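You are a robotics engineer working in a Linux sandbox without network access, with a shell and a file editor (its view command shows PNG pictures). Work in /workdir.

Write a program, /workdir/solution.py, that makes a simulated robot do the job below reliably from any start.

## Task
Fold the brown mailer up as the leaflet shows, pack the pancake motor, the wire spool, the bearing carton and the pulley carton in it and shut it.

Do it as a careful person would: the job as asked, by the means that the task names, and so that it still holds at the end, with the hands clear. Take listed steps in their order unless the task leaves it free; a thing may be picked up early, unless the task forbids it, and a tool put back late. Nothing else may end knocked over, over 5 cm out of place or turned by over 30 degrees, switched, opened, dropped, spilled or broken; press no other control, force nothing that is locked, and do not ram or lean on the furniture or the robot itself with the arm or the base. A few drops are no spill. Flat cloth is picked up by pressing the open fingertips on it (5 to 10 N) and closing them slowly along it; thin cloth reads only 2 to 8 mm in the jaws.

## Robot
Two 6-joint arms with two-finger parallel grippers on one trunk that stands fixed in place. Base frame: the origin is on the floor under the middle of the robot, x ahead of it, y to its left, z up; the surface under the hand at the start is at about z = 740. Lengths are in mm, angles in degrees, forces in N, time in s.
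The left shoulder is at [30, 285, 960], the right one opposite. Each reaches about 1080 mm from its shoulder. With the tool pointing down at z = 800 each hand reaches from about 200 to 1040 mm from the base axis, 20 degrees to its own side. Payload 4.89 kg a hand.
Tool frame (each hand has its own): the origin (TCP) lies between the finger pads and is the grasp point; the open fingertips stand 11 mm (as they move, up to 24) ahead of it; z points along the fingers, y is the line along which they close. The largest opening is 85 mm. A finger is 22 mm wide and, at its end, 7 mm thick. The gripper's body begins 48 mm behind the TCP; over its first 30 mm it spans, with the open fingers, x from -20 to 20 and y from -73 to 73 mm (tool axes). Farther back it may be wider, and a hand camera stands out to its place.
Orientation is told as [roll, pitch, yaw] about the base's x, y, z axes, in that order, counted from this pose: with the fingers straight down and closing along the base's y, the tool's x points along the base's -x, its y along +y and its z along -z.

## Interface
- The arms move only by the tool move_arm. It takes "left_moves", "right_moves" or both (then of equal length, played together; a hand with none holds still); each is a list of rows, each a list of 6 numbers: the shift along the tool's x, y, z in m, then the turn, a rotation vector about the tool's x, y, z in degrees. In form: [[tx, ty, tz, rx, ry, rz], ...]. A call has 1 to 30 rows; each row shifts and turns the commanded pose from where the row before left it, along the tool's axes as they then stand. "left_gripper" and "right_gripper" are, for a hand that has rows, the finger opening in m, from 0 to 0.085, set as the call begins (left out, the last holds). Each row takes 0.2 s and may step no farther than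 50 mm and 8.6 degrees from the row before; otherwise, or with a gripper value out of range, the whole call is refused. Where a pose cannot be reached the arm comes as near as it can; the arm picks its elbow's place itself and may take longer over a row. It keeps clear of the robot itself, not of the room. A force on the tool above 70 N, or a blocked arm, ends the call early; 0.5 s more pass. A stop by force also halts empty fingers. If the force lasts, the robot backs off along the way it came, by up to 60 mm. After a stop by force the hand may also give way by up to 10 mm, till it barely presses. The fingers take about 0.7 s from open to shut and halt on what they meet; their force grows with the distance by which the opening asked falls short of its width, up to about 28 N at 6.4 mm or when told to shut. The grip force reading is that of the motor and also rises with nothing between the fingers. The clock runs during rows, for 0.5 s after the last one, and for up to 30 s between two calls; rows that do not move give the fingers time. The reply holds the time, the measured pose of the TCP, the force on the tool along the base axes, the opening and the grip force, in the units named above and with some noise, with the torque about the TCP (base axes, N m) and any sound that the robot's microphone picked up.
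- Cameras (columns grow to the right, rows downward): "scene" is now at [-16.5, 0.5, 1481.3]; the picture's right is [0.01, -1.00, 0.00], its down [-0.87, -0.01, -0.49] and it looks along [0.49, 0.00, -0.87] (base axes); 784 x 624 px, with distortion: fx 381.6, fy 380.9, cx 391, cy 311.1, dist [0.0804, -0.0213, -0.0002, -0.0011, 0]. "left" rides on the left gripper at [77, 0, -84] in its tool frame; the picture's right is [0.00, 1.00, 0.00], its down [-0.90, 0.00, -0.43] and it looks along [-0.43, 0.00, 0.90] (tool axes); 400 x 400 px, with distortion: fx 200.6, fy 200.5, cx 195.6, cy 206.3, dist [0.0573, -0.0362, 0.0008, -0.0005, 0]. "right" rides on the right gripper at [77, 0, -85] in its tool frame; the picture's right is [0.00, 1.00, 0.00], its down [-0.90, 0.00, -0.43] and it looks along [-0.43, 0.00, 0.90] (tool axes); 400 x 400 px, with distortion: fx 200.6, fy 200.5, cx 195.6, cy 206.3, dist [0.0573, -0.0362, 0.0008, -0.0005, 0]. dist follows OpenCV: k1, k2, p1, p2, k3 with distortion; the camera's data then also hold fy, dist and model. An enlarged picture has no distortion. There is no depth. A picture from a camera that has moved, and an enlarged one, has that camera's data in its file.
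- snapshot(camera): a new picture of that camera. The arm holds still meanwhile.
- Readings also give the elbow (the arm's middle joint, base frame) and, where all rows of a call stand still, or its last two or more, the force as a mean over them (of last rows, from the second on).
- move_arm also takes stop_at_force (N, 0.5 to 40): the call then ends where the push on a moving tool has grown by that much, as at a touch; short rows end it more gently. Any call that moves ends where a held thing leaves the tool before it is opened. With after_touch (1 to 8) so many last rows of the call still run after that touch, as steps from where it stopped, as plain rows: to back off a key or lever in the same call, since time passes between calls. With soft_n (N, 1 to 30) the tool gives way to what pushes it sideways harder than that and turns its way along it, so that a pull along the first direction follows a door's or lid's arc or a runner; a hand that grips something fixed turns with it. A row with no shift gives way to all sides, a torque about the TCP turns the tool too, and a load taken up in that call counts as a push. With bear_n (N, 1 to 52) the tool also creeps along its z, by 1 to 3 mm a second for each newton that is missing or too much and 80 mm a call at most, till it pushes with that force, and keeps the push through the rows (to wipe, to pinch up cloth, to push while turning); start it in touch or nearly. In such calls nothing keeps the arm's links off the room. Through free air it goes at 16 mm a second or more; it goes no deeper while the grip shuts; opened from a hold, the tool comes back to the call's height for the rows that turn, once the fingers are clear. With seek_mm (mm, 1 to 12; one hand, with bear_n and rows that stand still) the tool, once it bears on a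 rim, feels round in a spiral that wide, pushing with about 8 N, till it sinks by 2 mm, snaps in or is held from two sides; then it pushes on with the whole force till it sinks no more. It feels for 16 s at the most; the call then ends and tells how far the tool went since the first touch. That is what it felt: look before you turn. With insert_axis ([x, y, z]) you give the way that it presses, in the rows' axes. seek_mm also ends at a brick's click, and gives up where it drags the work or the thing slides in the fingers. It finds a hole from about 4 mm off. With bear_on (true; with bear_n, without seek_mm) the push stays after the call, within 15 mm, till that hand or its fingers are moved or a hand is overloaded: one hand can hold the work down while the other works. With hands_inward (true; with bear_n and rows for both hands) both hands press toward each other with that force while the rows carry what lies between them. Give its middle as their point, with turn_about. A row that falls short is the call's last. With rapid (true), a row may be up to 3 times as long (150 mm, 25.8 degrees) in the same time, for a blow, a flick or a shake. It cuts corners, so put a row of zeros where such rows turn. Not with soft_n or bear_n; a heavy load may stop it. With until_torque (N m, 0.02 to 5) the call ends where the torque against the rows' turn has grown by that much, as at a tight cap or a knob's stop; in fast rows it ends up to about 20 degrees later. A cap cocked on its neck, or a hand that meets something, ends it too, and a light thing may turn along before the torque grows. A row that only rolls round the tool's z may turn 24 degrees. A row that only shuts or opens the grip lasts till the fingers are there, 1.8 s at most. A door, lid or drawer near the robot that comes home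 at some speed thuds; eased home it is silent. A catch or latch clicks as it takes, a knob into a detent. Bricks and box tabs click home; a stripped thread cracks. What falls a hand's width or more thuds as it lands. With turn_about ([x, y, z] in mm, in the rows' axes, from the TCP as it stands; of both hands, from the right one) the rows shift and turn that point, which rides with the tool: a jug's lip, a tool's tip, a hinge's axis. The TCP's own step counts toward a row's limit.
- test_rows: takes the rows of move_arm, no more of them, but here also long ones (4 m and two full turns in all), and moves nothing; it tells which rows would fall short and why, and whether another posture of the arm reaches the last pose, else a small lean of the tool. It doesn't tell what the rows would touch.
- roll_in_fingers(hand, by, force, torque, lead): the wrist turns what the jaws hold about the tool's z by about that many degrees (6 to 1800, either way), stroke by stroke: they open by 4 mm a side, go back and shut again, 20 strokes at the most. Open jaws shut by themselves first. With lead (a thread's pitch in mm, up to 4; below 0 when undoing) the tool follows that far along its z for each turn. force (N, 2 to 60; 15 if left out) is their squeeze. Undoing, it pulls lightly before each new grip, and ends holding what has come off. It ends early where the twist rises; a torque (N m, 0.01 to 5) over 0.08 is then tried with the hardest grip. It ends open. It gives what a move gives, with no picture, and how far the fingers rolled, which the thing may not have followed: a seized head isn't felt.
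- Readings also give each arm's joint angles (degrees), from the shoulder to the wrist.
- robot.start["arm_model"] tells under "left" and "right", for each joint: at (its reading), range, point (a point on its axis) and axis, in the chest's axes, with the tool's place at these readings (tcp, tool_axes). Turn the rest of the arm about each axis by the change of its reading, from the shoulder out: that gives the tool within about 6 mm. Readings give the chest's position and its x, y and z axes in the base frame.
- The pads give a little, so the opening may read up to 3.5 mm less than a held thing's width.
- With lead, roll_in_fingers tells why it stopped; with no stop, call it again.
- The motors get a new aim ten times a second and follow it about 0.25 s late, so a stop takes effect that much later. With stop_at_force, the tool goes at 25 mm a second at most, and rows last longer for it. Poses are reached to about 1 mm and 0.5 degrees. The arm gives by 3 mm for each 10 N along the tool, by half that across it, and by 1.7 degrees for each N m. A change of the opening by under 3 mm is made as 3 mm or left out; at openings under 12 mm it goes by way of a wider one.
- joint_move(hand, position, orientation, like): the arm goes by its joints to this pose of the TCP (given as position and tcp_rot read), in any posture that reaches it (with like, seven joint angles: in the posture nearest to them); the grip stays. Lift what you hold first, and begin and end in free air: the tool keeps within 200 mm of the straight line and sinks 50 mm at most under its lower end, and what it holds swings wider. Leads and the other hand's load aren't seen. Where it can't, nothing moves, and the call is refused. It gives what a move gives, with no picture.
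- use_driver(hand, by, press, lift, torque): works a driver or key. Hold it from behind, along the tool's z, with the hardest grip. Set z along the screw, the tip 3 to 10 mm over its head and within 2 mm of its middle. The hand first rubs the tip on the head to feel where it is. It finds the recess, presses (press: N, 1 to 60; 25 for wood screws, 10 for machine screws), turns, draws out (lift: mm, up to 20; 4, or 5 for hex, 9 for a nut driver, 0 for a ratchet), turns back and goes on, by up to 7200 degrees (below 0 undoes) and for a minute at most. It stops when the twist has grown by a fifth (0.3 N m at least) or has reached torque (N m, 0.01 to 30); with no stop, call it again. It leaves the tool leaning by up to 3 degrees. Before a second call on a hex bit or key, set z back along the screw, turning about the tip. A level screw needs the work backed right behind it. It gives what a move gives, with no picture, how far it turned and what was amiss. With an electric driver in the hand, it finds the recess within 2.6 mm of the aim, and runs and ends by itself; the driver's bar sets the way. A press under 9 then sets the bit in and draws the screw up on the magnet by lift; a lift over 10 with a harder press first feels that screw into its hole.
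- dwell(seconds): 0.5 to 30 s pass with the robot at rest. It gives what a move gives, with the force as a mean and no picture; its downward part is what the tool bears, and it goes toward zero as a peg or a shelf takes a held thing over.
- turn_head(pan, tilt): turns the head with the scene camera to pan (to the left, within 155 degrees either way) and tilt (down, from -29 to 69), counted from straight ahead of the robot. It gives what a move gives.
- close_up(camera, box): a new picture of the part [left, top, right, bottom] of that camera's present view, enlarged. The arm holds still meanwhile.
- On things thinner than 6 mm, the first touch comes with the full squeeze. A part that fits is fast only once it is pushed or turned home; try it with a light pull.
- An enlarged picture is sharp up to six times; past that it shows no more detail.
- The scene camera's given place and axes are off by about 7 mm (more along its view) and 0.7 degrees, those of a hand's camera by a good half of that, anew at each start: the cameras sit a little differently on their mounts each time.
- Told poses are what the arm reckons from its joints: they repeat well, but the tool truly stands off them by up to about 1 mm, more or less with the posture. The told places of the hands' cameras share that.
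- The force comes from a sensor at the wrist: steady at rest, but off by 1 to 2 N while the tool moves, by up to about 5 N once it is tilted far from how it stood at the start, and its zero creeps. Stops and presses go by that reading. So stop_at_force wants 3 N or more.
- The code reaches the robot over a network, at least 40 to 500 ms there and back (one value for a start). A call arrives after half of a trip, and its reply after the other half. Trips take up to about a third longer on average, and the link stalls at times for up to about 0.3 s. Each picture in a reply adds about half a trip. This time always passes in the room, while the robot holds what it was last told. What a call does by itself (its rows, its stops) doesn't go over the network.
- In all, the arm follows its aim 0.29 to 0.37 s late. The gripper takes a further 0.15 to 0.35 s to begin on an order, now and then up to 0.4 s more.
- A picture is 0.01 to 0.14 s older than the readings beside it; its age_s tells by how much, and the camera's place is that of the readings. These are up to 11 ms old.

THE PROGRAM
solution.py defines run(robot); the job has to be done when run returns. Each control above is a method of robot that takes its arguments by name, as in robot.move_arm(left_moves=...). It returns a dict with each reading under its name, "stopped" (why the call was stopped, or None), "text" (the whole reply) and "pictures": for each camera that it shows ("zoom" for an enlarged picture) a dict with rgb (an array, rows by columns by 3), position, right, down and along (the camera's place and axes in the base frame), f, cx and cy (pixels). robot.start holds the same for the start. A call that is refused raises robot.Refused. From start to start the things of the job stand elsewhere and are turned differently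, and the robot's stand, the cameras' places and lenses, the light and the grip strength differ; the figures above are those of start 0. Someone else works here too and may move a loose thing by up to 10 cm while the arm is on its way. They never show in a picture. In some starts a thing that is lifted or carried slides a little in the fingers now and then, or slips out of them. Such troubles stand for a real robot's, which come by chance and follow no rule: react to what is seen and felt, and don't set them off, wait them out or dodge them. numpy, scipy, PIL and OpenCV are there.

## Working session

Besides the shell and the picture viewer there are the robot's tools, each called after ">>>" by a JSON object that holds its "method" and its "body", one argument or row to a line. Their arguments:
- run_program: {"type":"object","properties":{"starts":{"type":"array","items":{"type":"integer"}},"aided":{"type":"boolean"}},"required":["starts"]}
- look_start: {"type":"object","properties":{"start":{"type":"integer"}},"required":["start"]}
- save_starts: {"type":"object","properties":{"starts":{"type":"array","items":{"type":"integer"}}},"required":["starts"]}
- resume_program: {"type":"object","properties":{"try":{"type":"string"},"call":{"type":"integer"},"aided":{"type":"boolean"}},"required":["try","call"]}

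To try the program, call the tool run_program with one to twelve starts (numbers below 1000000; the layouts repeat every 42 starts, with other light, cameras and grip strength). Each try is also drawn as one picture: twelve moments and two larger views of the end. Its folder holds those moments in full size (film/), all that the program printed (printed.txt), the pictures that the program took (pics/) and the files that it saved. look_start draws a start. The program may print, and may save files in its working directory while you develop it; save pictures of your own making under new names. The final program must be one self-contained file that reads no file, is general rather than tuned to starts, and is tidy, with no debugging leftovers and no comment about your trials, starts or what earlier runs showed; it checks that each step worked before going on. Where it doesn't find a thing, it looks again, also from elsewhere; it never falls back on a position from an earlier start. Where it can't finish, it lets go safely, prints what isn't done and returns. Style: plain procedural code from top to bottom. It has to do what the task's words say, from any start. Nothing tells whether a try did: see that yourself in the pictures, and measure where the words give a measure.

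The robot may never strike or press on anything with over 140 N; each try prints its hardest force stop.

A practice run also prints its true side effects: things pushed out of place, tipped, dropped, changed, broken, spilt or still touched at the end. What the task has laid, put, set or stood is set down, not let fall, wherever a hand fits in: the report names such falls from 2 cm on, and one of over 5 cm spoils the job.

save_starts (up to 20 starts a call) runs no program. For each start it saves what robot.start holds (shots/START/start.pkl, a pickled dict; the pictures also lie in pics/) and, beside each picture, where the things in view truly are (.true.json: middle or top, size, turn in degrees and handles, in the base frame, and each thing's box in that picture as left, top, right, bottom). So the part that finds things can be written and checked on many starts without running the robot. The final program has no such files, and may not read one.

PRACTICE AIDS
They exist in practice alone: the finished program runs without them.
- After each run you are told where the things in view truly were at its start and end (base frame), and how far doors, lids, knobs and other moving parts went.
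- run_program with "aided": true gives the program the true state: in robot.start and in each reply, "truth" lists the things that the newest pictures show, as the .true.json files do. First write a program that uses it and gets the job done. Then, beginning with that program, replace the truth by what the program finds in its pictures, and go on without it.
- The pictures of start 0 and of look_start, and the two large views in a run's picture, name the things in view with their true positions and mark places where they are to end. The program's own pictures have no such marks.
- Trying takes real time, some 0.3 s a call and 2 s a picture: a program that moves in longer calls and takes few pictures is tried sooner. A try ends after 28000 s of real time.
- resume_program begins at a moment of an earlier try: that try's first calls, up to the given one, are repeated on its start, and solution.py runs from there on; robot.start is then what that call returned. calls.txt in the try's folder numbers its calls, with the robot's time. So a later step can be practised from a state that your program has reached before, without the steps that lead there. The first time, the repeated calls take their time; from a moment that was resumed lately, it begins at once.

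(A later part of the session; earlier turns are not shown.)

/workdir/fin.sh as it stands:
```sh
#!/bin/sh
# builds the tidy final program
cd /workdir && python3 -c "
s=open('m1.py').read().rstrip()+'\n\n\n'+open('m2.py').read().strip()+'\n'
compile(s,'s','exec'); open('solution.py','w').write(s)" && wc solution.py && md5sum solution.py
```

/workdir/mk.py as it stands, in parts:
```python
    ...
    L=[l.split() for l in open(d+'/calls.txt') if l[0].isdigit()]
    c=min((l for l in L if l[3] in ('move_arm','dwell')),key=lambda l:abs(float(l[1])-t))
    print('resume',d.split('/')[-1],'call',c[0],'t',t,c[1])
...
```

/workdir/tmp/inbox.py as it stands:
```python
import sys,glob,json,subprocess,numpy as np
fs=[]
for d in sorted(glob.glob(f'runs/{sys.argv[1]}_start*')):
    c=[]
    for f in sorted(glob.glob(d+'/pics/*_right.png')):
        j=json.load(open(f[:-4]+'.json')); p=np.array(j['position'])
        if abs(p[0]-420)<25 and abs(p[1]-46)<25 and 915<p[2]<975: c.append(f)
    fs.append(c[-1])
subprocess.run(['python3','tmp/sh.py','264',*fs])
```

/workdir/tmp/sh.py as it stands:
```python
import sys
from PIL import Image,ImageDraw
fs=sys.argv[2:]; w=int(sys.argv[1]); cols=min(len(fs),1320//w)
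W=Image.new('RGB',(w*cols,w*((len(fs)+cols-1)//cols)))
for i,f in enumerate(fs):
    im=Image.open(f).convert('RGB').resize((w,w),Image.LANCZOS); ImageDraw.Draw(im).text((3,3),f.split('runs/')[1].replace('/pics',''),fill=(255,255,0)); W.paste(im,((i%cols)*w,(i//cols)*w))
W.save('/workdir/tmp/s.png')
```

View /workdir/runs/070_start42/film.png

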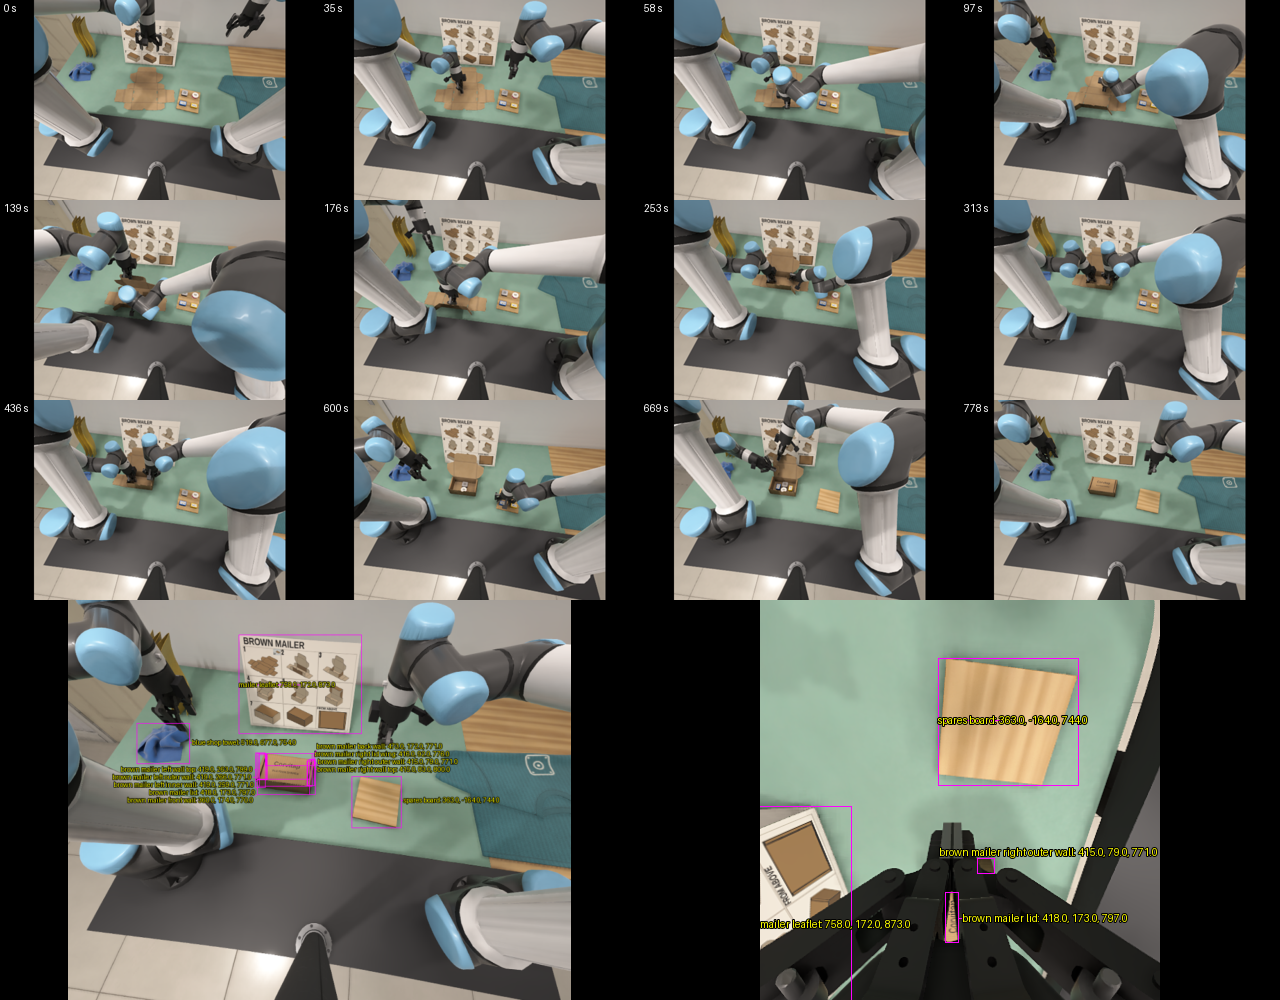

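```bash
cd /workdir && sed -n 140,235p runs/070_start42/calls.txt | tr '\n' ';' | sed 's/move_arm/m/g'; echo; ls runs/070_start42/pics | grep png | tr '\n' ' '; echo; cat dev.py; cat mk.py; cat tmp/until.py
```

```text
140 269.6 s m;141 271.2 s m;142 271.4 s snapshot;143 272.7 s m;144 274.1 s m;145 275.5 s m;146 276.9 s m;147 278.0 s m;148 282.2 s m;149 284.0 s m;150 286.2 s m;151 288.0 s m;152 290.8 s m;153 293.9 s m;154 297.5 s dwell;155 300.5 s m;156 300.7 s snapshot;157 302.4 s m;158 304.8 s m;159 307.6 s m;160 309.6 s m;161 311.0 s m;162 312.1 s m;163 313.2 s m;164 315.1 s m;165 316.5 s m;166 318.7 s m;167 320.3 s m;168 322.0 s m;169 323.7 s m;170 324.9 s m;171 328.2 s m;172 332.2 s m;173 332.3 s snapshot;174 333.6 s m;175 336.6 s m;176 340.0 s m;177 341.1 s m;178 341.2 s snapshot;179 343.1 s m;180 344.7 s m;181 345.7 s m;182 348.7 s m;183 351.1 s m;184 353.9 s m;185 356.3 s m;186 357.4 s m;187 360.0 s m;188 362.3 s m;189 364.0 s m;190 365.6 s m;191 367.2 s m;192 370.1 s m;193 371.9 s m;194 372.1 s snapshot;195 374.0 s m;196 376.6 s m;197 378.4 s m;198 380.0 s m;199 381.6 s m;200 383.2 s m;201 384.5 s m;202 387.5 s m;203 390.5 s m;204 390.7 s snapshot;205 391.9 s m;206 394.9 s m;207 398.5 s m;208 399.5 s m;209 399.7 s snapshot;210 401.5 s m;211 403.3 s m;212 404.3 s m;213 407.3 s m;214 409.7 s m;215 412.5 s m;216 414.5 s m;217 416.0 s m;218 417.0 s m;219 418.1 s m;220 420.7 s m;221 422.1 s m;222 423.8 s m;223 425.4 s m;224 427.1 s m;225 429.9 s m;226 431.8 s m;227 431.9 s snapshot;228 433.8 s m;229 436.4 s m;230 438.0 s m;231 439.6 s m;232 442.8 s m;233 444.0 s m;234 444.2 s snapshot;235 445.9 s m;
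000_left.png 000_right.png 000_scene.png 001_scene.png 003_left.png 006_left.png 008_left.png 013_right.png 016_right.png 018_right.png 023_left.png 029_right.png 058_right.png 060_right.png 069_right.png 071_right.png 079_left.png 121_right.png 124_right.png 132_right.png 135_right.png 153_left.png 157_left.png 174_right.png 190_right.png 209_right.png 214_left.png 232_right.png 243_right.png 248_left.png 267_right.png 275_right.png 293_left.png 311_left.png 321_right.png 328_right.png 332_right.png 334_right.png 336_right.png 342_left.png 347_right.png 350_right.png 353_right.png 355_right.png 361_left.png 366_right.png 369_right.png 371_right.png 373_right.png 380_left.png 385_right.png 388_right.png 390_right.png 392_right.png 399_left.png 404_right.png 416_left.png 430_right.png 432_right.png 448_left.png 457_left.png 

# ---- dev layer
import pickle, traceback
np.set_printoptions(suppress=True, precision=1, linewidth=200)
SHORT={'front wall':'front','back wall':'back','tuck flap':'tuck'}
def tname(n):
    n=n.replace('brown mailer ',''); n=SHORT.get(n,n)
    return n.replace('lid wing','wing').replace('outer wall','outer').replace('wall top','top').replace('inner wall','inner')
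def ab(n): return ''.join(w[0] for w in n.split()).upper() if ' ' in n else n
PACKS=('ws','bc','pm','pc')
class Spy:
    def __init__(s,r): s.r=r; s.start=r.start; s.Refused=r.Refused; s.truth=[]; s.log=open('moves.txt','w'); s.pics=[]
    def __getattr__(s,name):
        def f(**k):
            r=getattr(s.r,name)(**k); s.truth=r.get('truth') or s.truth
            if 'left_position' in r:
                S['reply']=r; t=f"{r['time_s']:.1f} {S.get('step')} {name[:4]}"
                for h in HANDS:
                    p=measured(h,0); t+=f" |{h[0]}{local(p[:3]+attitude(p)[:,2]*tip(r[h+'_opening']))} F{force(h)} o{gap(h):.1f}"
                ex=[l[:150] for l in r['text'].split('\n') if l.startswith(('stopped','heard')) or 'reach' in l]
                print(t,' '.join(f"{ab(tname(x['name']))}={x['now']:.0f}" for x in s.truth if abs(x.get('now',0))>1.5),' '.join(f"{ab(x['name'])}{local(vec(*x['centre']))}y{x['yaw']:.0f}t{x['tilt']:.0f}" for x in s.truth if x['name'] in ITEMS and S.get('step') in PACKS),ex or '',file=s.log,flush=True)
                if ex: LOG('  !!',r['time_s'],ex)
            else: s.pics.append(r['text'][-120:])
            return r
        return f
OUT=open('log.txt','w')
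def LOG(*a): print(*a,file=OUT,flush=True)
LOOKS=[]
_match=match
def match(view,doubts):
    prior=dict(S['box']); q,box=_match(view,doubts); T={tname(t['name']):t for t in S['robot'].truth}; m=T.get('brown mailer')
    s=f"  look#{len(S['robot'].pics)} q{q:.2f} d{vec(*[box[k]-prior[k] for k in ('x','y','yaw')])}"
    if m: s+=f" err{vec(box['x'],box['y'],box['yaw'])-(*m['centre'][:2],m['yaw'])}"
    for n in PANELS:
        if S['spread'].get(n) or n in (doubts or ()): s+=f" {ab(n)}={box[n]:.0f}"+(f"/{T[n]['now']:.0f}" if n in T else '')
    LOG(s); LOOKS.append(dict(n=len(S['robot'].pics),step=S.get('step'),prior=prior,spread=dict(S['spread']),doubts=doubts,fix=dict(S['fix']),truth=T,box=dict(box),q=q)); pickle.dump(LOOKS,open('looks.pkl','wb'))
    return q,box
_spot=spot_items
def spot_items(view):
    f=_spot(view); T={t['name']:t for t in S['robot'].truth}; s=f"  spot#{len(S['robot'].pics)}"
    for n,(fr,size,floor) in f.items():
        if S['step'][:2].upper()!=ab(n): continue
        s+=f" {vec(*size)}f{floor}"
        if n in T: s+=f"e{vec(fr[0]-T[n]['centre'][0],fr[1]-T[n]['centre'][1],0 if n=='wire spool' else wrapped(fr[2]-T[n]['yaw'],0,90))}"
        else: s+=f"?{vec(*fr)}"
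    LOG(s); return f
def mark(name):
    pickle.dump((S['reply']['time_s'],{k:v for k,v in S.items() if k not in ('robot','reply')}),open(f'mark_{name}.pkl','wb'))
SHORTS=dict(zip([s[0] for s in STEPS],globals().get('NAMES') or 'find slide front near back far earsL earsR sideR rollR sideL rollL mid pm ws bc pc wingL wingR tuck lid shut'.split()))
SEEN={}
class Until(Exception): pass
_attempt=attempt
def attempt(what,action,*a):
    n=SHORTS.get(what) or what.split()[0]
    if S.get('step')==globals().get('UNTIL','') and n in SHORTS.values() and n!=S['step']: raise Until
    SEEN[n]=SEEN.get(n,0)+1; S['step']=n; mark(n+(str(SEEN[n]) if SEEN[n]>1 else '')); LOG('==',n,round(S['reply']['time_s']))
    def f(*a):
        try: action(*a)
        except RuntimeError as e:
            LOG('  FAIL',e,[f'{t.name}:{t.lineno}' for t in traceback.extract_tb(e.__traceback__)][1:-1]); picture('scene'); raise
    r=_attempt(what,f,*a)
    if n=='find': LOG('  fix',S['fix'][L],S['fix'][R])
    return r
_run,_begin=run,begin
def begin(robot):
    _begin(robot)
    if RESUME: S.update(pickle.loads(RESUME[1])[1]); S['step']=None
def run(robot):
    if RESUME: STEPS[:]=[('',lambda:0)]*(RESUME[0]!='find')+STEPS[list(SHORTS.values()).index(RESUME[0].rstrip('23')):]; SHORTS['']='resume'
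    try: _run(Spy(robot))
    except Until: picture('scene')
#!/usr/bin/env python3
"""mk.py file.py [run mark] : builds solution.py; with run+mark prints the resume call"""
import sys,glob,pickle,re
src=''.join(open('/workdir/'+f).read()+'\n' for f in sys.argv[1].split(','))
res='RESUME = None\n'
if len(sys.argv)>2:
    d=glob.glob(f'/workdir/runs/'+(sys.argv[2] if '_' in sys.argv[2] else f'{int(sys.argv[2]):03d}_*'))[0]
    b=open(f'{d}/mark_{sys.argv[3]}.pkl','rb').read();t=pickle.loads(b)[0]
    L=[l.split() for l in open(d+'/calls.txt') if l[0].isdigit()]
    c=min((l for l in L if l[3] in ('move_arm','dwell')),key=lambda l:abs(float(l[1])-t))
    print('resume',d.split('/')[-1],'call',c[0],'t',t,c[1])
    res=f'RESUME = ({sys.argv[3]!r}, {b!r})\n'
open('/workdir/solution.py','w').write(res+src)
UNTIL='far'
```

```bash
cd /workdir; cat > solution.py <<'EOF'
def run(robot):
    print(robot.start['text'][:1200])
EOF
```

```text
(no output)
```

>>> {"method": "resume_program", "body": {
  "try": "070_start42",
  "call": 166,
  "aided": true
}}

```text
start 42: the program ran to its end; ended at 319 s after 0 calls; force stops 1, the hardest at 70 N; side effects: mailer is still touched; picture: runs/072_start42/film.png
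truly, at the start (base frame, mm): brown mailer middle [360.0, 152.0, 741.0], turned -83.0 degrees; pancake motor middle [409.0, -132.0, 764.0], turned -97.0 degrees; brown mailer inside top [364.0, 153.0, 743.0], turned -83.0 degrees; wire spool middle [400.0, -207.0, 758.0], turned -97.0 degrees; bearing carton middle [326.0, -122.0, 758.0], turned -97.0 degrees; pulley carton middle [317.0, -197.0, 759.0], turned -97.0 degrees; brown mailer lid middle [528.0, 174.0, 741.0], turned to -0.0 degrees (shut 90.0, open 0.0); brown mailer right lid wing middle [542.0, 72.0, 741.0], turned to 0.0 degrees (shut 90.0, open 0.0); brown mailer tuck flap middle [607.0, 184.0, 741.0], turned to -0.0 degrees (shut 90.0, open 0.0); mailer leaflet middle [758.0, 172.0, 873.0], turned -88.0 degrees; brown mailer back wall middle [445.0, 163.0, 741.0], turned to -0.0 degrees (shut 90.0, open 0.0); brown mailer right back ear middle [458.0, 49.0, 741.0], turned to 0.0 degrees (shut 90.0, open 0.0); brown mailer left lid wing middle [516.0, 276.0, 741.0], turned to 0.0 degrees (shut 90.0, open 0.0); brown mailer left back ear middle [429.0, 277.0, 741.0], turned to 0.0 degrees (shut 90.0, open 0.0); brown mailer right outer wall middle [375.0, 31.0, 741.0], turned to -0.0 degrees (shut 90.0, open 0.0); brown mailer right wall top middle [379.0, -1.0, 741.0], turned to 0.0 degrees (shut 90.0, open 0.0)
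truly, at the end (base frame, mm): brown mailer middle [470.0, 205.0, 741.0], turned -90.0 degrees; pancake motor middle [409.0, -132.0, 764.0], turned -97.0 degrees; brown mailer inside top [474.0, 205.0, 743.0], turned -90.0 degrees; wire spool middle [400.0, -207.0, 758.0], turned -97.0 degrees; bearing carton middle [326.0, -122.0, 758.0], turned -97.0 degrees; pulley carton middle [317.0, -197.0, 759.0], turned -97.0 degrees; brown mailer right inner wall middle [469.0, 120.0, 773.0], turned to 107.4 degrees (shut 90.0, open 0.0); brown mailer right outer wall middle [469.0, 112.0, 771.0], turned to 89.7 degrees (shut 90.0, open 0.0); brown mailer right wall top middle [469.0, 115.0, 801.0], turned to 69.8 degrees (shut 90.0, open 0.0); brown mailer right back ear middle [503.0, 115.0, 771.0], turned to 89.5 degrees (shut 90.0, open 0.0); brown mailer right front ear middle [437.0, 116.0, 769.0], turned to 89.5 degrees (shut 90.0, open 0.0); brown mailer left front ear middle [438.0, 294.0, 769.0], turned to 93.1 degrees (shut 90.0, open 0.0); brown mailer left back ear middle [504.0, 295.0, 771.0], turned to 89.2 degrees (shut 90.0, open 0.0); brown mailer front wall middle [413.0, 206.0, 770.0], turned to 89.3 degrees (shut 90.0, open 0.0); brown mailer back wall middle [529.0, 205.0, 771.0], turned to 85.1 degrees (shut 90.0, open 0.0); brown mailer left outer wall middle [471.0, 328.0, 742.0], turned to 0.8 degrees (shut 90.0, open 0.0)
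truly, parts that move: brown mailer lid turns from 90 (shut) to 0 (open) degrees: -0 at the start, -75.1 to 34.8 on the way, -39.9 at the end; brown mailer right lid wing turns from 90 (shut) to 0 (open) degrees: 0 at the start, 0 to 0.8 on the way, 0.7 at the end; brown mailer tuck flap turns from 90 (shut) to 0 (open) degrees: -0 at the start, -10.1 to 89.8 on the way, 9.8 at the end; brown mailer back wall turns from 90 (shut) to 0 (open) degrees: -0 at the start, -0 to 162.1 on the way, 85.1 at the end; brown mailer right back ear turns from 90 (shut) to 0 (open) degrees: 0 at the start, -78.9 to 153.4 on the way, 89.5 at the end; brown mailer left lid wing turns from 90 (shut) to 0 (open) degrees: 0 at the start, 0 to 0.2 on the way, 0.2 at the end; brown mailer left back ear turns from 90 (shut) to 0 (open) degrees: 0 at the start, -78.9 to 153 on the way, 89.2 at the end; brown mailer right outer wall turns from 90 (shut) to 0 (open) degrees: -0 at the start, -0 to 90.5 on the way, 89.7 at the end
time_s: 318.7
left_position: [470.1, 254.8, 768.9]
left_tcp_rot: [0.0, -14.2, -90.0]
left_contact_force: [-0.5, 1.3, 1.7]
left_torque: [-0.06, 0.02, 0.03]
left_opening: 0.0
left_grasp_force: 21.3
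left_joint angles: [-4.0, 19.1, 0.0, 136.3, 154.3, 75.8, -94.2]
left_elbow: [199.0, 422.9, 1361.9]
right_position: [469.9, 116.4, 784.4]
right_tcp_rot: [0.0, 0.0, -0.4]
right_contact_force: [0.2, -1.0, -0.1]
right_torque: [0.11, 0.04, -0.02]
right_opening: 22.7
right_grasp_force: 1.5
right_joint angles: [41.2, 39.4, 0.0, 92.5, 132.0, 90.0, 41.5]
right_elbow: [259.0, -237.1, 1288.1]
right joints allow a turn about the tool's z of: [130.0, -210.0]
chest position: [-0.0, 0.1, 959.9]
chest axes: [[1.0, 0.0, 0.0], [0.0, 1.0, 0.0], [0.0, 0.0, 1.0]]
head pan, tilt: [8.2, 63.5]
stops so far: 1, the hardest at 70 N
stopped in row 1 (left hand): the force on the tool passed its limit at 70 N (the readings are from after the stop); the commanded pose is now the measured one
```

```bash
cd /workdir && ./fin.sh && cmp solution.py tmp/final_v6.py && echo same
```

```text
 1161  7478 52825 solution.py
44cdb8723896fadb727ce12c2ed373b4  solution.py
same
```

>>> {"method": "run_program", "body": {
  "starts": [1009,1012,1014,1017,1019,1021]
}}

```text
start 1009: the program ran to its end; ended at 656 s after 348 calls; force stops 0; side effects: none; picture: runs/073_start1009/film.png
truly, at the start (base frame, mm): brown mailer middle [363.0, 155.0, 741.0], turned -115.0 degrees; pancake motor middle [401.0, -145.0, 764.0], turned -91.0 degrees; brown mailer inside top [367.0, 153.0, 743.0], turned -115.0 degrees; wire spool middle [400.0, -221.0, 758.0], turned -91.0 degrees; bearing carton middle [318.0, -143.0, 758.0], turned -91.0 degrees; pulley carton middle [316.0, -219.0, 759.0], turned -91.0 degrees; mailer leaflet middle [765.0, 143.0, 873.0], turned -90.0 degrees; brown mailer left lid wing middle [561.0, 178.0, 741.0], turned to 0.0 degrees (shut 90.0, open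 0.0); brown mailer tuck flap middle [590.0, 51.0, 741.0], turned to -0.0 degrees (shut 90.0, open 0.0); brown mailer lid middle [517.0, 84.0, 741.0], turned to -0.0 degrees (shut 90.0, open 0.0); brown mailer left back ear middle [487.0, 224.0, 741.0], turned to 0.0 degrees (shut 90.0, open 0.0); brown mailer back wall middle [441.0, 119.0, 741.0], turned to -0.0 degrees (shut 90.0, open 0.0); brown mailer right lid wing middle [475.0, -10.0, 741.0], turned to 0.0 degrees (shut 90.0, open 0.0); brown mailer left wall top middle [428.0, 296.0, 741.0], turned to 0.0 degrees (shut 90.0, open 0.0); brown mailer left outer wall middle [414.0, 266.0, 741.0], turned to -0.0 degrees (shut 90.0, open 0.0); brown mailer left inner wall middle [441.0, 325.0, 741.0], turned to 0.0 degrees (shut 90.0, open 0.0)
truly, at the end (base frame, mm): brown mailer middle [417.0, 170.0, 741.0], turned -90.0 degrees; spares board middle [359.0, -182.0, 744.0], turned -91.0 degrees; brown mailer left wall top middle [418.0, 260.0, 799.0], turned to 92.8 degrees (shut 90.0, open 0.0); brown mailer right wall top middle [417.0, 79.0, 799.0], turned to 92.0 degrees (shut 90.0, open 0.0); brown mailer left outer wall middle [418.0, 263.0, 771.0], turned to 89.5 degrees (shut 90.0, open 0.0); brown mailer left lid wing middle [418.0, 251.0, 776.0], turned to 90.9 degrees (shut 90.0, open 0.0); brown mailer left inner wall middle [418.0, 256.0, 771.0], turned to 86.5 degrees (shut 90.0, open 0.0); brown mailer right outer wall middle [417.0, 76.0, 771.0], turned to 89.5 degrees (shut 90.0, open 0.0); brown mailer right inner wall middle [417.0, 83.0, 771.0], turned to 87.3 degrees (shut 90.0, open 0.0); brown mailer right lid wing middle [417.0, 88.0, 776.0], turned to 91.7 degrees (shut 90.0, open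 0.0); blue shop towel middle [520.0, 677.0, 754.0], its own corners [[543.0, 669.0, 741.0], [576.0, 736.0, 743.0], [553.0, 695.0, 761.0], [436.0, 594.0, 741.0]], 29% lying open; brown mailer lid middle [418.0, 170.0, 797.0], turned to 91.3 degrees (shut 90.0, open 0.0); brown mailer back wall middle [473.0, 169.0, 771.0], turned to 91.1 degrees (shut 90.0, open 0.0); brown mailer tuck flap middle [363.0, 170.0, 769.0], turned to 88.3 degrees (shut 90.0, open 0.0); brown mailer front wall middle [360.0, 170.0, 770.0], turned to 89.3 degrees (shut 90.0, open 0.0); mailer leaflet middle [765.0, 143.0, 873.0], turned -90.0 degrees
truly, parts that move: brown mailer left lid wing turns from 90 (shut) to 0 (open) degrees: 0 at the start, 0 to 154.5 on the way, 90.9 at the end; brown mailer tuck flap turns from 90 (shut) to 0 (open) degrees: -0 at the start, -9.9 to 115.5 on the way, 88.3 at the end; brown mailer lid turns from 90 (shut) to 0 (open) degrees: -0 at the start, -74 to 91.3 on the way, 91.3 at the end; brown mailer left back ear turns from 90 (shut) to 0 (open) degrees: 0 at the start, -78.8 to 152.8 on the way, 89.5 at the end; brown mailer back wall turns from 90 (shut) to 0 (open) degrees: -0 at the start, -0.1 to 162.2 on the way, 91.1 at the end; brown mailer right lid wing turns from 90 (shut) to 0 (open) degrees: 0 at the start, 0 to 155.7 on the way, 91.7 at the end; brown mailer left wall top turns from 90 (shut) to 0 (open) degrees: 0 at the start, 0 to 99.4 on the way, 92.8 at the end; brown mailer left outer wall turns from 90 (shut) to 0 (open) degrees: -0 at the start, -0 to 90.5 on the way, 89.5 at the end
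The mailer is folded, packed and shut.

start 1012: the program ran to its end; ended at 612 s after 357 calls; force stops 0; side effects: none; picture: runs/073_start1012/film.png
truly, at the start (base frame, mm): brown mailer middle [359.0, 172.0, 741.0], turned -78.0 degrees; pancake motor middle [443.0, -157.0, 764.0], turned -97.0 degrees; brown mailer inside top [363.0, 173.0, 743.0], turned -78.0 degrees; wire spool middle [434.0, -233.0, 758.0], turned -97.0 degrees; bearing carton middle [360.0, -147.0, 758.0], turned -97.0 degrees; pulley carton middle [350.0, -222.0, 759.0], turned -97.0 degrees; mailer leaflet middle [754.0, 148.0, 873.0], turned -80.0 degrees; brown mailer right lid wing middle [547.0, 107.0, 741.0], turned to 0.0 degrees (shut 90.0, open 0.0); brown mailer lid middle [524.0, 208.0, 741.0], turned to -0.0 degrees (shut 90.0, open 0.0); brown mailer right back ear middle [466.0, 78.0, 741.0], turned to 0.0 degrees (shut 90.0, open 0.0); brown mailer tuck flap middle [603.0, 225.0, 741.0], turned to -0.0 degrees (shut 90.0, open 0.0); brown mailer back wall middle [443.0, 190.0, 741.0], turned to -0.0 degrees (shut 90.0, open 0.0); brown mailer right outer wall middle [385.0, 52.0, 741.0], turned to -0.0 degrees (shut 90.0, open 0.0); brown mailer left lid wing middle [503.0, 309.0, 741.0], turned to 0.0 degrees (shut 90.0, open 0.0); brown mailer right wall top middle [392.0, 21.0, 741.0], turned to 0.0 degrees (shut 90.0, open 0.0); brown mailer right inner wall middle [399.0, -11.0, 741.0], turned to 0.0 degrees (shut 90.0, open 0.0)
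truly, at the end (base frame, mm): brown mailer middle [414.0, 172.0, 741.0], turned -91.0 degrees; spares board middle [397.0, -190.0, 744.0], turned -97.0 degrees; brown mailer left wall top middle [416.0, 262.0, 799.0], turned to 92.1 degrees (shut 90.0, open 0.0); brown mailer right wall top middle [413.0, 81.0, 799.0], turned to 92.3 degrees (shut 90.0, open 0.0); brown mailer left outer wall middle [416.0, 265.0, 771.0], turned to 89.5 degrees (shut 90.0, open 0.0); brown mailer left lid wing middle [417.0, 253.0, 776.0], turned to 90.9 degrees (shut 90.0, open 0.0); brown mailer left inner wall middle [416.0, 258.0, 771.0], turned to 87.2 degrees (shut 90.0, open 0.0); brown mailer right outer wall middle [413.0, 78.0, 771.0], turned to 89.5 degrees (shut 90.0, open 0.0); brown mailer right inner wall middle [413.0, 85.0, 771.0], turned to 87.0 degrees (shut 90.0, open 0.0); brown mailer right lid wing middle [413.0, 91.0, 776.0], turned to 94.3 degrees (shut 90.0, open 0.0); blue shop towel middle [519.0, 677.0, 754.0], its own corners [[542.0, 669.0, 741.0], [575.0, 736.0, 743.0], [553.0, 696.0, 761.0], [436.0, 594.0, 741.0]], 29% lying open; brown mailer lid middle [415.0, 171.0, 797.0], turned to 91.2 degrees (shut 90.0, open 0.0); brown mailer back wall middle [470.0, 170.0, 771.0], turned to 91.2 degrees (shut 90.0, open 0.0); brown mailer tuck flap middle [361.0, 173.0, 769.0], turned to 88.3 degrees (shut 90.0, open 0.0); brown mailer front wall middle [358.0, 173.0, 770.0], turned to 89.2 degrees (shut 90.0, open 0.0); mailer leaflet middle [754.0, 148.0, 873.0], turned -80.0 degrees
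truly, parts that move: brown mailer right lid wing turns from 90 (shut) to 0 (open) degrees: 0 at the start, 0 to 160.3 on the way, 94.3 at the end; brown mailer lid turns from 90 (shut) to 0 (open) degrees: -0 at the start, -74.1 to 91.2 on the way, 91.2 at the end; brown mailer right back ear turns from 90 (shut) to 0 (open) degrees: 0 at the start, -78.8 to 155.4 on the way, 89.5 at the end; brown mailer tuck flap turns from 90 (shut) to 0 (open) degrees: -0 at the start, -10.2 to 115.7 on the way, 88.3 at the end; brown mailer back wall turns from 90 (shut) to 0 (open) degrees: -0 at the start, -0.1 to 162.1 on the way, 91.2 at the end; brown mailer right outer wall turns from 90 (shut) to 0 (open) degrees: -0 at the start, -0 to 90.5 on the way, 89.5 at the end; brown mailer left lid wing turns from 90 (shut) to 0 (open) degrees: 0 at the start, 0 to 154.6 on the way, 90.9 at the end; brown mailer right wall top turns from 90 (shut) to 0 (open) degrees: 0 at the start, -0.1 to 94.6 on the way, 92.3 at the end
The mailer is folded, packed and shut.

start 1014: the program ran to its end; ended at 661 s after 360 calls; force stops 0; side effects: none; picture: runs/073_start1014/film.png
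truly, at the start (base frame, mm): brown mailer middle [306.0, 207.0, 741.0], turned -87.0 degrees; pancake motor middle [407.0, -124.0, 764.0], turned -94.0 degrees; brown mailer inside top [310.0, 207.0, 743.0], turned -87.0 degrees; wire spool middle [401.0, -200.0, 758.0], turned -94.0 degrees; bearing carton middle [323.0, -118.0, 758.0], turned -94.0 degrees; pulley carton middle [317.0, -193.0, 759.0], turned -94.0 degrees; mailer leaflet middle [788.0, 177.0, 873.0], turned -100.0 degrees; brown mailer tuck flap middle [555.0, 221.0, 741.0], turned to -0.0 degrees (shut 90.0, open 0.0); brown mailer left lid wing middle [470.0, 319.0, 741.0], turned to 0.0 degrees (shut 90.0, open 0.0); spares board middle [362.0, -159.0, 744.0], turned -94.0 degrees; brown mailer lid middle [475.0, 216.0, 741.0], turned to -0.0 degrees (shut 90.0, open 0.0); brown mailer right lid wing middle [481.0, 113.0, 741.0], turned to 0.0 degrees (shut 90.0, open 0.0); brown mailer left back ear middle [384.0, 326.0, 741.0], turned to 0.0 degrees (shut 90.0, open 0.0); brown mailer back wall middle [391.0, 212.0, 741.0], turned to -0.0 degrees (shut 90.0, open 0.0); brown mailer right inner wall middle [316.0, 21.0, 741.0], turned to 0.0 degrees (shut 90.0, open 0.0); brown mailer right back ear middle [396.0, 97.0, 741.0], turned to 0.0 degrees (shut 90.0, open 0.0)
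truly, at the end (base frame, mm): brown mailer middle [417.0, 173.0, 741.0], turned -90.0 degrees; spares board middle [362.0, -159.0, 744.0], turned -94.0 degrees; brown mailer left wall top middle [418.0, 263.0, 799.0], turned to 92.5 degrees (shut 90.0, open 0.0); brown mailer right wall top middle [416.0, 82.0, 799.0], turned to 92.0 degrees (shut 90.0, open 0.0); brown mailer left outer wall middle [418.0, 266.0, 771.0], turned to 89.5 degrees (shut 90.0, open 0.0); brown mailer left lid wing middle [418.0, 254.0, 776.0], turned to 91.1 degrees (shut 90.0, open 0.0); brown mailer left inner wall middle [418.0, 259.0, 771.0], turned to 86.8 degrees (shut 90.0, open 0.0); brown mailer right outer wall middle [416.0, 79.0, 771.0], turned to 89.5 degrees (shut 90.0, open 0.0); brown mailer right inner wall middle [416.0, 86.0, 771.0], turned to 87.3 degrees (shut 90.0, open 0.0); brown mailer right lid wing middle [417.0, 91.0, 776.0], turned to 92.6 degrees (shut 90.0, open 0.0); blue shop towel middle [520.0, 677.0, 754.0], its own corners [[543.0, 669.0, 741.0], [576.0, 736.0, 743.0], [553.0, 695.0, 761.0], [436.0, 594.0, 741.0]], 29% lying open; brown mailer lid middle [417.0, 173.0, 797.0], turned to 91.2 degrees (shut 90.0, open 0.0); brown mailer back wall middle [473.0, 172.0, 771.0], turned to 91.1 degrees (shut 90.0, open 0.0); brown mailer tuck flap middle [363.0, 173.0, 769.0], turned to 88.3 degrees (shut 90.0, open 0.0); brown mailer front wall middle [360.0, 173.0, 770.0], turned to 89.2 degrees (shut 90.0, open 0.0)
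truly, parts that move: brown mailer tuck flap turns from 90 (shut) to 0 (open) degrees: -0 at the start, -10.4 to 115.1 on the way, 88.3 at the end; brown mailer left lid wing turns from 90 (shut) to 0 (open) degrees: 0 at the start, 0 to 154.9 on the way, 91.1 at the end; brown mailer lid turns from 90 (shut) to 0 (open) degrees: -0 at the start, -74.3 to 91.3 on the way, 91.2 at the end; brown mailer right lid wing turns from 90 (shut) to 0 (open) degrees: 0 at the start, 0 to 157.1 on the way, 92.6 at the end; brown mailer left back ear turns from 90 (shut) to 0 (open) degrees: 0 at the start, -78.8 to 152.5 on the way, 89.5 at the end; brown mailer back wall turns from 90 (shut) to 0 (open) degrees: -0 at the start, -0 to 162.1 on the way, 91.1 at the end; brown mailer right inner wall turns from 90 (shut) to 0 (open) degrees: 0 at the start, 0 to 110.9 on the way, 87.3 at the end; brown mailer right back ear turns from 90 (shut) to 0 (open) degrees: 0 at the start, -78.8 to 152.4 on the way, 89.5 at the end
The mailer is folded, packed and shut.

start 1017: the program ran to its end; ended at 771 s after 361 calls; force stops 0; side effects: none; picture: runs/073_start1017/film.png
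truly, at the start (base frame, mm): brown mailer middle [306.0, 135.0, 741.0], turned -101.0 degrees; pancake motor middle [431.0, -126.0, 764.0], turned -80.0 degrees; brown mailer inside top [310.0, 134.0, 743.0], turned -101.0 degrees; wire spool middle [444.0, -201.0, 758.0], turned -80.0 degrees; bearing carton middle [348.0, -141.0, 758.0], turned -80.0 degrees; pulley carton middle [361.0, -216.0, 759.0], turned -80.0 degrees; mailer leaflet middle [754.0, 189.0, 873.0], turned -86.0 degrees; brown mailer tuck flap middle [551.0, 86.0, 741.0], turned to -0.0 degrees (shut 90.0, open 0.0); brown mailer left lid wing middle [494.0, 203.0, 741.0], turned to 0.0 degrees (shut 90.0, open 0.0); brown mailer lid middle [472.0, 102.0, 741.0], turned to -0.0 degrees (shut 90.0, open 0.0); brown mailer right lid wing middle [453.0, 0.0, 741.0], turned to 0.0 degrees (shut 90.0, open 0.0); brown mailer left back ear middle [411.0, 231.0, 741.0], turned to 0.0 degrees (shut 90.0, open 0.0); brown mailer back wall middle [390.0, 118.0, 741.0], turned to -0.0 degrees (shut 90.0, open 0.0); brown mailer right back ear middle [366.0, 6.0, 741.0], turned to 0.0 degrees (shut 90.0, open 0.0); spares board middle [396.0, -171.0, 744.0], turned -80.0 degrees; brown mailer left outer wall middle [330.0, 255.0, 741.0], turned to -0.0 degrees (shut 90.0, open 0.0)
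truly, at the end (base frame, mm): brown mailer middle [414.0, 171.0, 741.0], turned -91.0 degrees; spares board middle [396.0, -171.0, 744.0], turned -80.0 degrees; brown mailer left wall top middle [416.0, 261.0, 799.0], turned to 92.9 degrees (shut 90.0, open 0.0); brown mailer right wall top middle [413.0, 81.0, 799.0], turned to 92.0 degrees (shut 90.0, open 0.0); brown mailer left outer wall middle [416.0, 264.0, 771.0], turned to 89.5 degrees (shut 90.0, open 0.0); brown mailer left lid wing middle [416.0, 253.0, 776.0], turned to 90.5 degrees (shut 90.0, open 0.0); brown mailer left inner wall middle [415.0, 257.0, 771.0], turned to 86.4 degrees (shut 90.0, open 0.0); brown mailer right outer wall middle [413.0, 77.0, 771.0], turned to 89.5 degrees (shut 90.0, open 0.0); brown mailer right inner wall middle [413.0, 84.0, 771.0], turned to 87.3 degrees (shut 90.0, open 0.0); brown mailer right lid wing middle [414.0, 90.0, 776.0], turned to 92.6 degrees (shut 90.0, open 0.0); blue shop towel middle [519.0, 677.0, 754.0], its own corners [[542.0, 669.0, 741.0], [575.0, 736.0, 743.0], [553.0, 696.0, 761.0], [436.0, 594.0, 741.0]], 29% lying open; brown mailer lid middle [415.0, 171.0, 797.0], turned to 91.5 degrees (shut 90.0, open 0.0); brown mailer back wall middle [470.0, 170.0, 771.0], turned to 90.9 degrees (shut 90.0, open 0.0); brown mailer tuck flap middle [360.0, 172.0, 769.0], turned to 88.1 degrees (shut 90.0, open 0.0); brown mailer front wall middle [357.0, 172.0, 770.0], turned to 89.3 degrees (shut 90.0, open 0.0); mailer leaflet middle [754.0, 189.0, 873.0], turned -86.0 degrees
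truly, parts that move: brown mailer tuck flap turns from 90 (shut) to 0 (open) degrees: -0 at the start, -11.8 to 115.1 on the way, 88.1 at the end; brown mailer left lid wing turns from 90 (shut) to 0 (open) degrees: 0 at the start, 0 to 153.5 on the way, 90.5 at the end; brown mailer lid turns from 90 (shut) to 0 (open) degrees: -0 at the start, -74.3 to 91.5 on the way, 91.5 at the end; brown mailer right lid wing turns from 90 (shut) to 0 (open) degrees: 0 at the start, 0 to 156.8 on the way, 92.6 at the end; brown mailer left back ear turns from 90 (shut) to 0 (open) degrees: 0 at the start, -78.8 to 151.7 on the way, 89.5 at the end; brown mailer back wall turns from 90 (shut) to 0 (open) degrees: -0 at the start, -0 to 162.1 on the way, 90.9 at the end; brown mailer right back ear turns from 90 (shut) to 0 (open) degrees: 0 at the start, -78.8 to 152.9 on the way, 89.5 at the end; brown mailer left outer wall turns from 90 (shut) to 0 (open) degrees: -0 at the start, -0 to 90.4 on the way, 89.5 at the end
The mailer is folded, packed and shut.

start 1019: the program ran to its end; ended at 719 s after 380 calls; force stops 0; side effects: none; picture: runs/073_start1019/film.png
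truly, at the start (base frame, mm): brown mailer middle [300.0, 125.0, 741.0], turned -75.0 degrees; pancake motor middle [387.0, -126.0, 764.0], turned -72.0 degrees; brown mailer inside top [304.0, 126.0, 743.0], turned -75.0 degrees; wire spool middle [410.0, -199.0, 758.0], turned -72.0 degrees; bearing carton middle [307.0, -152.0, 758.0], turned -72.0 degrees; pulley carton middle [330.0, -224.0, 759.0], turned -72.0 degrees; brown mailer tuck flap middle [540.0, 191.0, 741.0], turned to -0.0 degrees (shut 90.0, open 0.0); brown mailer lid middle [463.0, 170.0, 741.0], turned to -0.0 degrees (shut 90.0, open 0.0); brown mailer right lid wing middle [491.0, 70.0, 741.0], turned to 0.0 degrees (shut 90.0, open 0.0); mailer leaflet middle [787.0, 162.0, 873.0], turned -91.0 degrees; brown mailer left lid wing middle [437.0, 269.0, 741.0], turned to 0.0 degrees (shut 90.0, open 0.0); brown mailer back wall middle [382.0, 148.0, 741.0], turned to -0.0 degrees (shut 90.0, open 0.0); brown mailer right back ear middle [411.0, 36.0, 741.0], turned to 0.0 degrees (shut 90.0, open 0.0); brown mailer left back ear middle [351.0, 258.0, 741.0], turned to 0.0 degrees (shut 90.0, open 0.0); spares board middle [359.0, -175.0, 744.0], turned -72.0 degrees; brown mailer right outer wall middle [332.0, 7.0, 741.0], turned to -0.0 degrees (shut 90.0, open 0.0)
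truly, at the end (base frame, mm): brown mailer middle [418.0, 169.0, 741.0], turned -91.0 degrees; spares board middle [359.0, -175.0, 744.0], turned -72.0 degrees; brown mailer left wall top middle [420.0, 260.0, 799.0], turned to 91.6 degrees (shut 90.0, open 0.0); brown mailer right wall top middle [417.0, 79.0, 799.0], turned to 92.6 degrees (shut 90.0, open 0.0); brown mailer left outer wall middle [420.0, 263.0, 771.0], turned to 89.5 degrees (shut 90.0, open 0.0); brown mailer left lid wing middle [420.0, 252.0, 776.0], turned to 88.9 degrees (shut 90.0, open 0.0); brown mailer left inner wall middle [420.0, 256.0, 771.0], turned to 87.7 degrees (shut 90.0, open 0.0); brown mailer right outer wall middle [417.0, 76.0, 771.0], turned to 89.5 degrees (shut 90.0, open 0.0); brown mailer right inner wall middle [417.0, 83.0, 771.0], turned to 86.7 degrees (shut 90.0, open 0.0); brown mailer right lid wing middle [417.0, 89.0, 776.0], turned to 93.1 degrees (shut 90.0, open 0.0); blue shop towel middle [520.0, 677.0, 754.0], its own corners [[543.0, 669.0, 741.0], [576.0, 736.0, 743.0], [553.0, 695.0, 761.0], [436.0, 594.0, 741.0]], 29% lying open; brown mailer lid middle [419.0, 169.0, 797.0], turned to 91.2 degrees (shut 90.0, open 0.0); brown mailer back wall middle [474.0, 168.0, 771.0], turned to 91.2 degrees (shut 90.0, open 0.0); brown mailer tuck flap middle [364.0, 170.0, 769.0], turned to 88.3 degrees (shut 90.0, open 0.0); brown mailer front wall middle [361.0, 170.0, 770.0], turned to 89.2 degrees (shut 90.0, open 0.0)
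truly, parts that move: brown mailer tuck flap turns from 90 (shut) to 0 (open) degrees: -0 at the start, -8 to 114.5 on the way, 88.3 at the end; brown mailer lid turns from 90 (shut) to 0 (open) degrees: -0 at the start, -73.8 to 91.2 on the way, 91.2 at the end; brown mailer right lid wing turns from 90 (shut) to 0 (open) degrees: 0 at the start, 0 to 159.1 on the way, 93.1 at the end; brown mailer left lid wing turns from 90 (shut) to 0 (open) degrees: 0 at the start, 0 to 150.3 on the way, 88.9 at the end; brown mailer back wall turns from 90 (shut) to 0 (open) degrees: -0 at the start, -0.1 to 162.1 on the way, 91.2 at the end; brown mailer right back ear turns from 90 (shut) to 0 (open) degrees: 0 at the start, -78.9 to 153.9 on the way, 89.5 at the end; brown mailer left back ear turns from 90 (shut) to 0 (open) degrees: 0 at the start, -78.9 to 152.1 on the way, 89.5 at the end; brown mailer right outer wall turns from 90 (shut) to 0 (open) degrees: -0 at the start, -0 to 90.5 on the way, 89.5 at the end
Trying to raise the right side wall: the finger missed the edge of the flap.
The mailer is folded, packed and shut.

start 1021: the program ran to its end; ended at 648 s after 359 calls; force stops 0; side effects: none; picture: runs/073_start1021/film.png
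truly, at the start (base frame, mm): brown mailer middle [296.0, 191.0, 741.0], turned -87.0 degrees; pancake motor middle [388.0, -141.0, 764.0], turned -89.0 degrees; brown mailer inside top [300.0, 191.0, 743.0], turned -87.0 degrees; wire spool middle [390.0, -217.0, 758.0], turned -89.0 degrees; bearing carton middle [304.0, -142.0, 758.0], turned -89.0 degrees; pulley carton middle [306.0, -218.0, 759.0], turned -89.0 degrees; mailer leaflet middle [785.0, 156.0, 873.0], turned -105.0 degrees; brown mailer tuck flap middle [545.0, 206.0, 741.0], turned to -0.0 degrees (shut 90.0, open 0.0); brown mailer left lid wing middle [460.0, 304.0, 741.0], turned to 0.0 degrees (shut 90.0, open 0.0); brown mailer lid middle [465.0, 201.0, 741.0], turned to -0.0 degrees (shut 90.0, open 0.0); brown mailer right lid wing middle [472.0, 98.0, 741.0], turned to 0.0 degrees (shut 90.0, open 0.0); brown mailer left back ear middle [373.0, 311.0, 741.0], turned to 0.0 degrees (shut 90.0, open 0.0); brown mailer back wall middle [382.0, 196.0, 741.0], turned to -0.0 degrees (shut 90.0, open 0.0)
truly, at the end (base frame, mm): brown mailer middle [415.0, 172.0, 741.0], turned -90.0 degrees; spares board middle [347.0, -180.0, 744.0], turned -89.0 degrees; brown mailer left wall top middle [415.0, 262.0, 799.0], turned to 92.9 degrees (shut 90.0, open 0.0); brown mailer right wall top middle [414.0, 82.0, 799.0], turned to 92.1 degrees (shut 90.0, open 0.0); brown mailer left outer wall middle [415.0, 266.0, 771.0], turned to 89.5 degrees (shut 90.0, open 0.0); brown mailer left lid wing middle [415.0, 254.0, 776.0], turned to 91.5 degrees (shut 90.0, open 0.0); brown mailer left inner wall middle [415.0, 258.0, 771.0], turned to 86.4 degrees (shut 90.0, open 0.0); brown mailer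 right outer wall middle [414.0, 79.0, 771.0], turned to 89.5 degrees (shut 90.0, open 0.0); brown mailer right lid wing middle [415.0, 91.0, 776.0], turned to 91.2 degrees (shut 90.0, open 0.0); brown mailer right inner wall middle [414.0, 86.0, 771.0], turned to 87.1 degrees (shut 90.0, open 0.0); blue shop towel middle [519.0, 677.0, 754.0], its own corners [[542.0, 669.0, 741.0], [575.0, 736.0, 743.0], [553.0, 696.0, 761.0], [436.0, 594.0, 741.0]], 29% lying open; brown mailer lid middle [415.0, 172.0, 797.0], turned to 91.3 degrees (shut 90.0, open 0.0); brown mailer back wall middle [470.0, 172.0, 771.0], turned to 91.1 degrees (shut 90.0, open 0.0); brown mailer tuck flap middle [361.0, 172.0, 769.0], turned to 88.3 degrees (shut 90.0, open 0.0); brown mailer front wall middle [358.0, 172.0, 770.0], turned to 89.3 degrees (shut 90.0, open 0.0)
truly, parts that move: brown mailer tuck flap turns from 90 (shut) to 0 (open) degrees: -0 at the start, -10.2 to 115.1 on the way, 88.3 at the end; brown mailer left lid wing turns from 90 (shut) to 0 (open) degrees: 0 at the start, 0 to 155.6 on the way, 91.5 at the end; brown mailer lid turns from 90 (shut) to 0 (open) degrees: -0 at the start, -74.1 to 91.3 on the way, 91.3 at the end; brown mailer right lid wing turns from 90 (shut) to 0 (open) degrees: 0 at the start, 0 to 155 on the way, 91.2 at the end; brown mailer left back ear turns from 90 (shut) to 0 (open) degrees: 0 at the start, -78.9 to 152.4 on the way, 89.5 at the end; brown mailer back wall turns from 90 (shut) to 0 (open) degrees: -0 at the start, -0.1 to 162.1 on the way, 91.1 at the end; brown mailer right back ear turns from 90 (shut) to 0 (open) degrees: 0 at the start, -78.9 to 152.5 on the way, 89.5 at the end; brown mailer right outer wall turns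 from 90 (shut) to 0 (open) degrees: -0 at the start, -0 to 90.5 on the way, 89.5 at the end
The mailer is folded, packed and shut.
```

```bash
cd /workdir; python3 tmp/inbox.py 073; cp tmp/s.png tmp/in73.png; ls runs/073_start1009/film | tail -4; python3 - <<'EOF'
import glob,json,numpy as np
from PIL import Image, ImageDraw
ims=[]
for d in sorted(glob.glob('runs/07[013]_start*')):
    f=sorted(glob.glob(d+'/pics/*_left.png'))[-1]
    im=Image.open(f).convert('RGB').resize((220,220)); ImageDraw.Draw(im).text((3,3),d[5:],fill=(255,255,0)); ims.append(im)
S=Image.new('RGB',(1320,660))
for i,im in enumerate(ims): S.paste(im,(i%6*220,i//6*220))
S.save('tmp/ends.png')
EOF
```

```text
08_346s.png
09_429s.png
10_596s.png
11_656s.png
```

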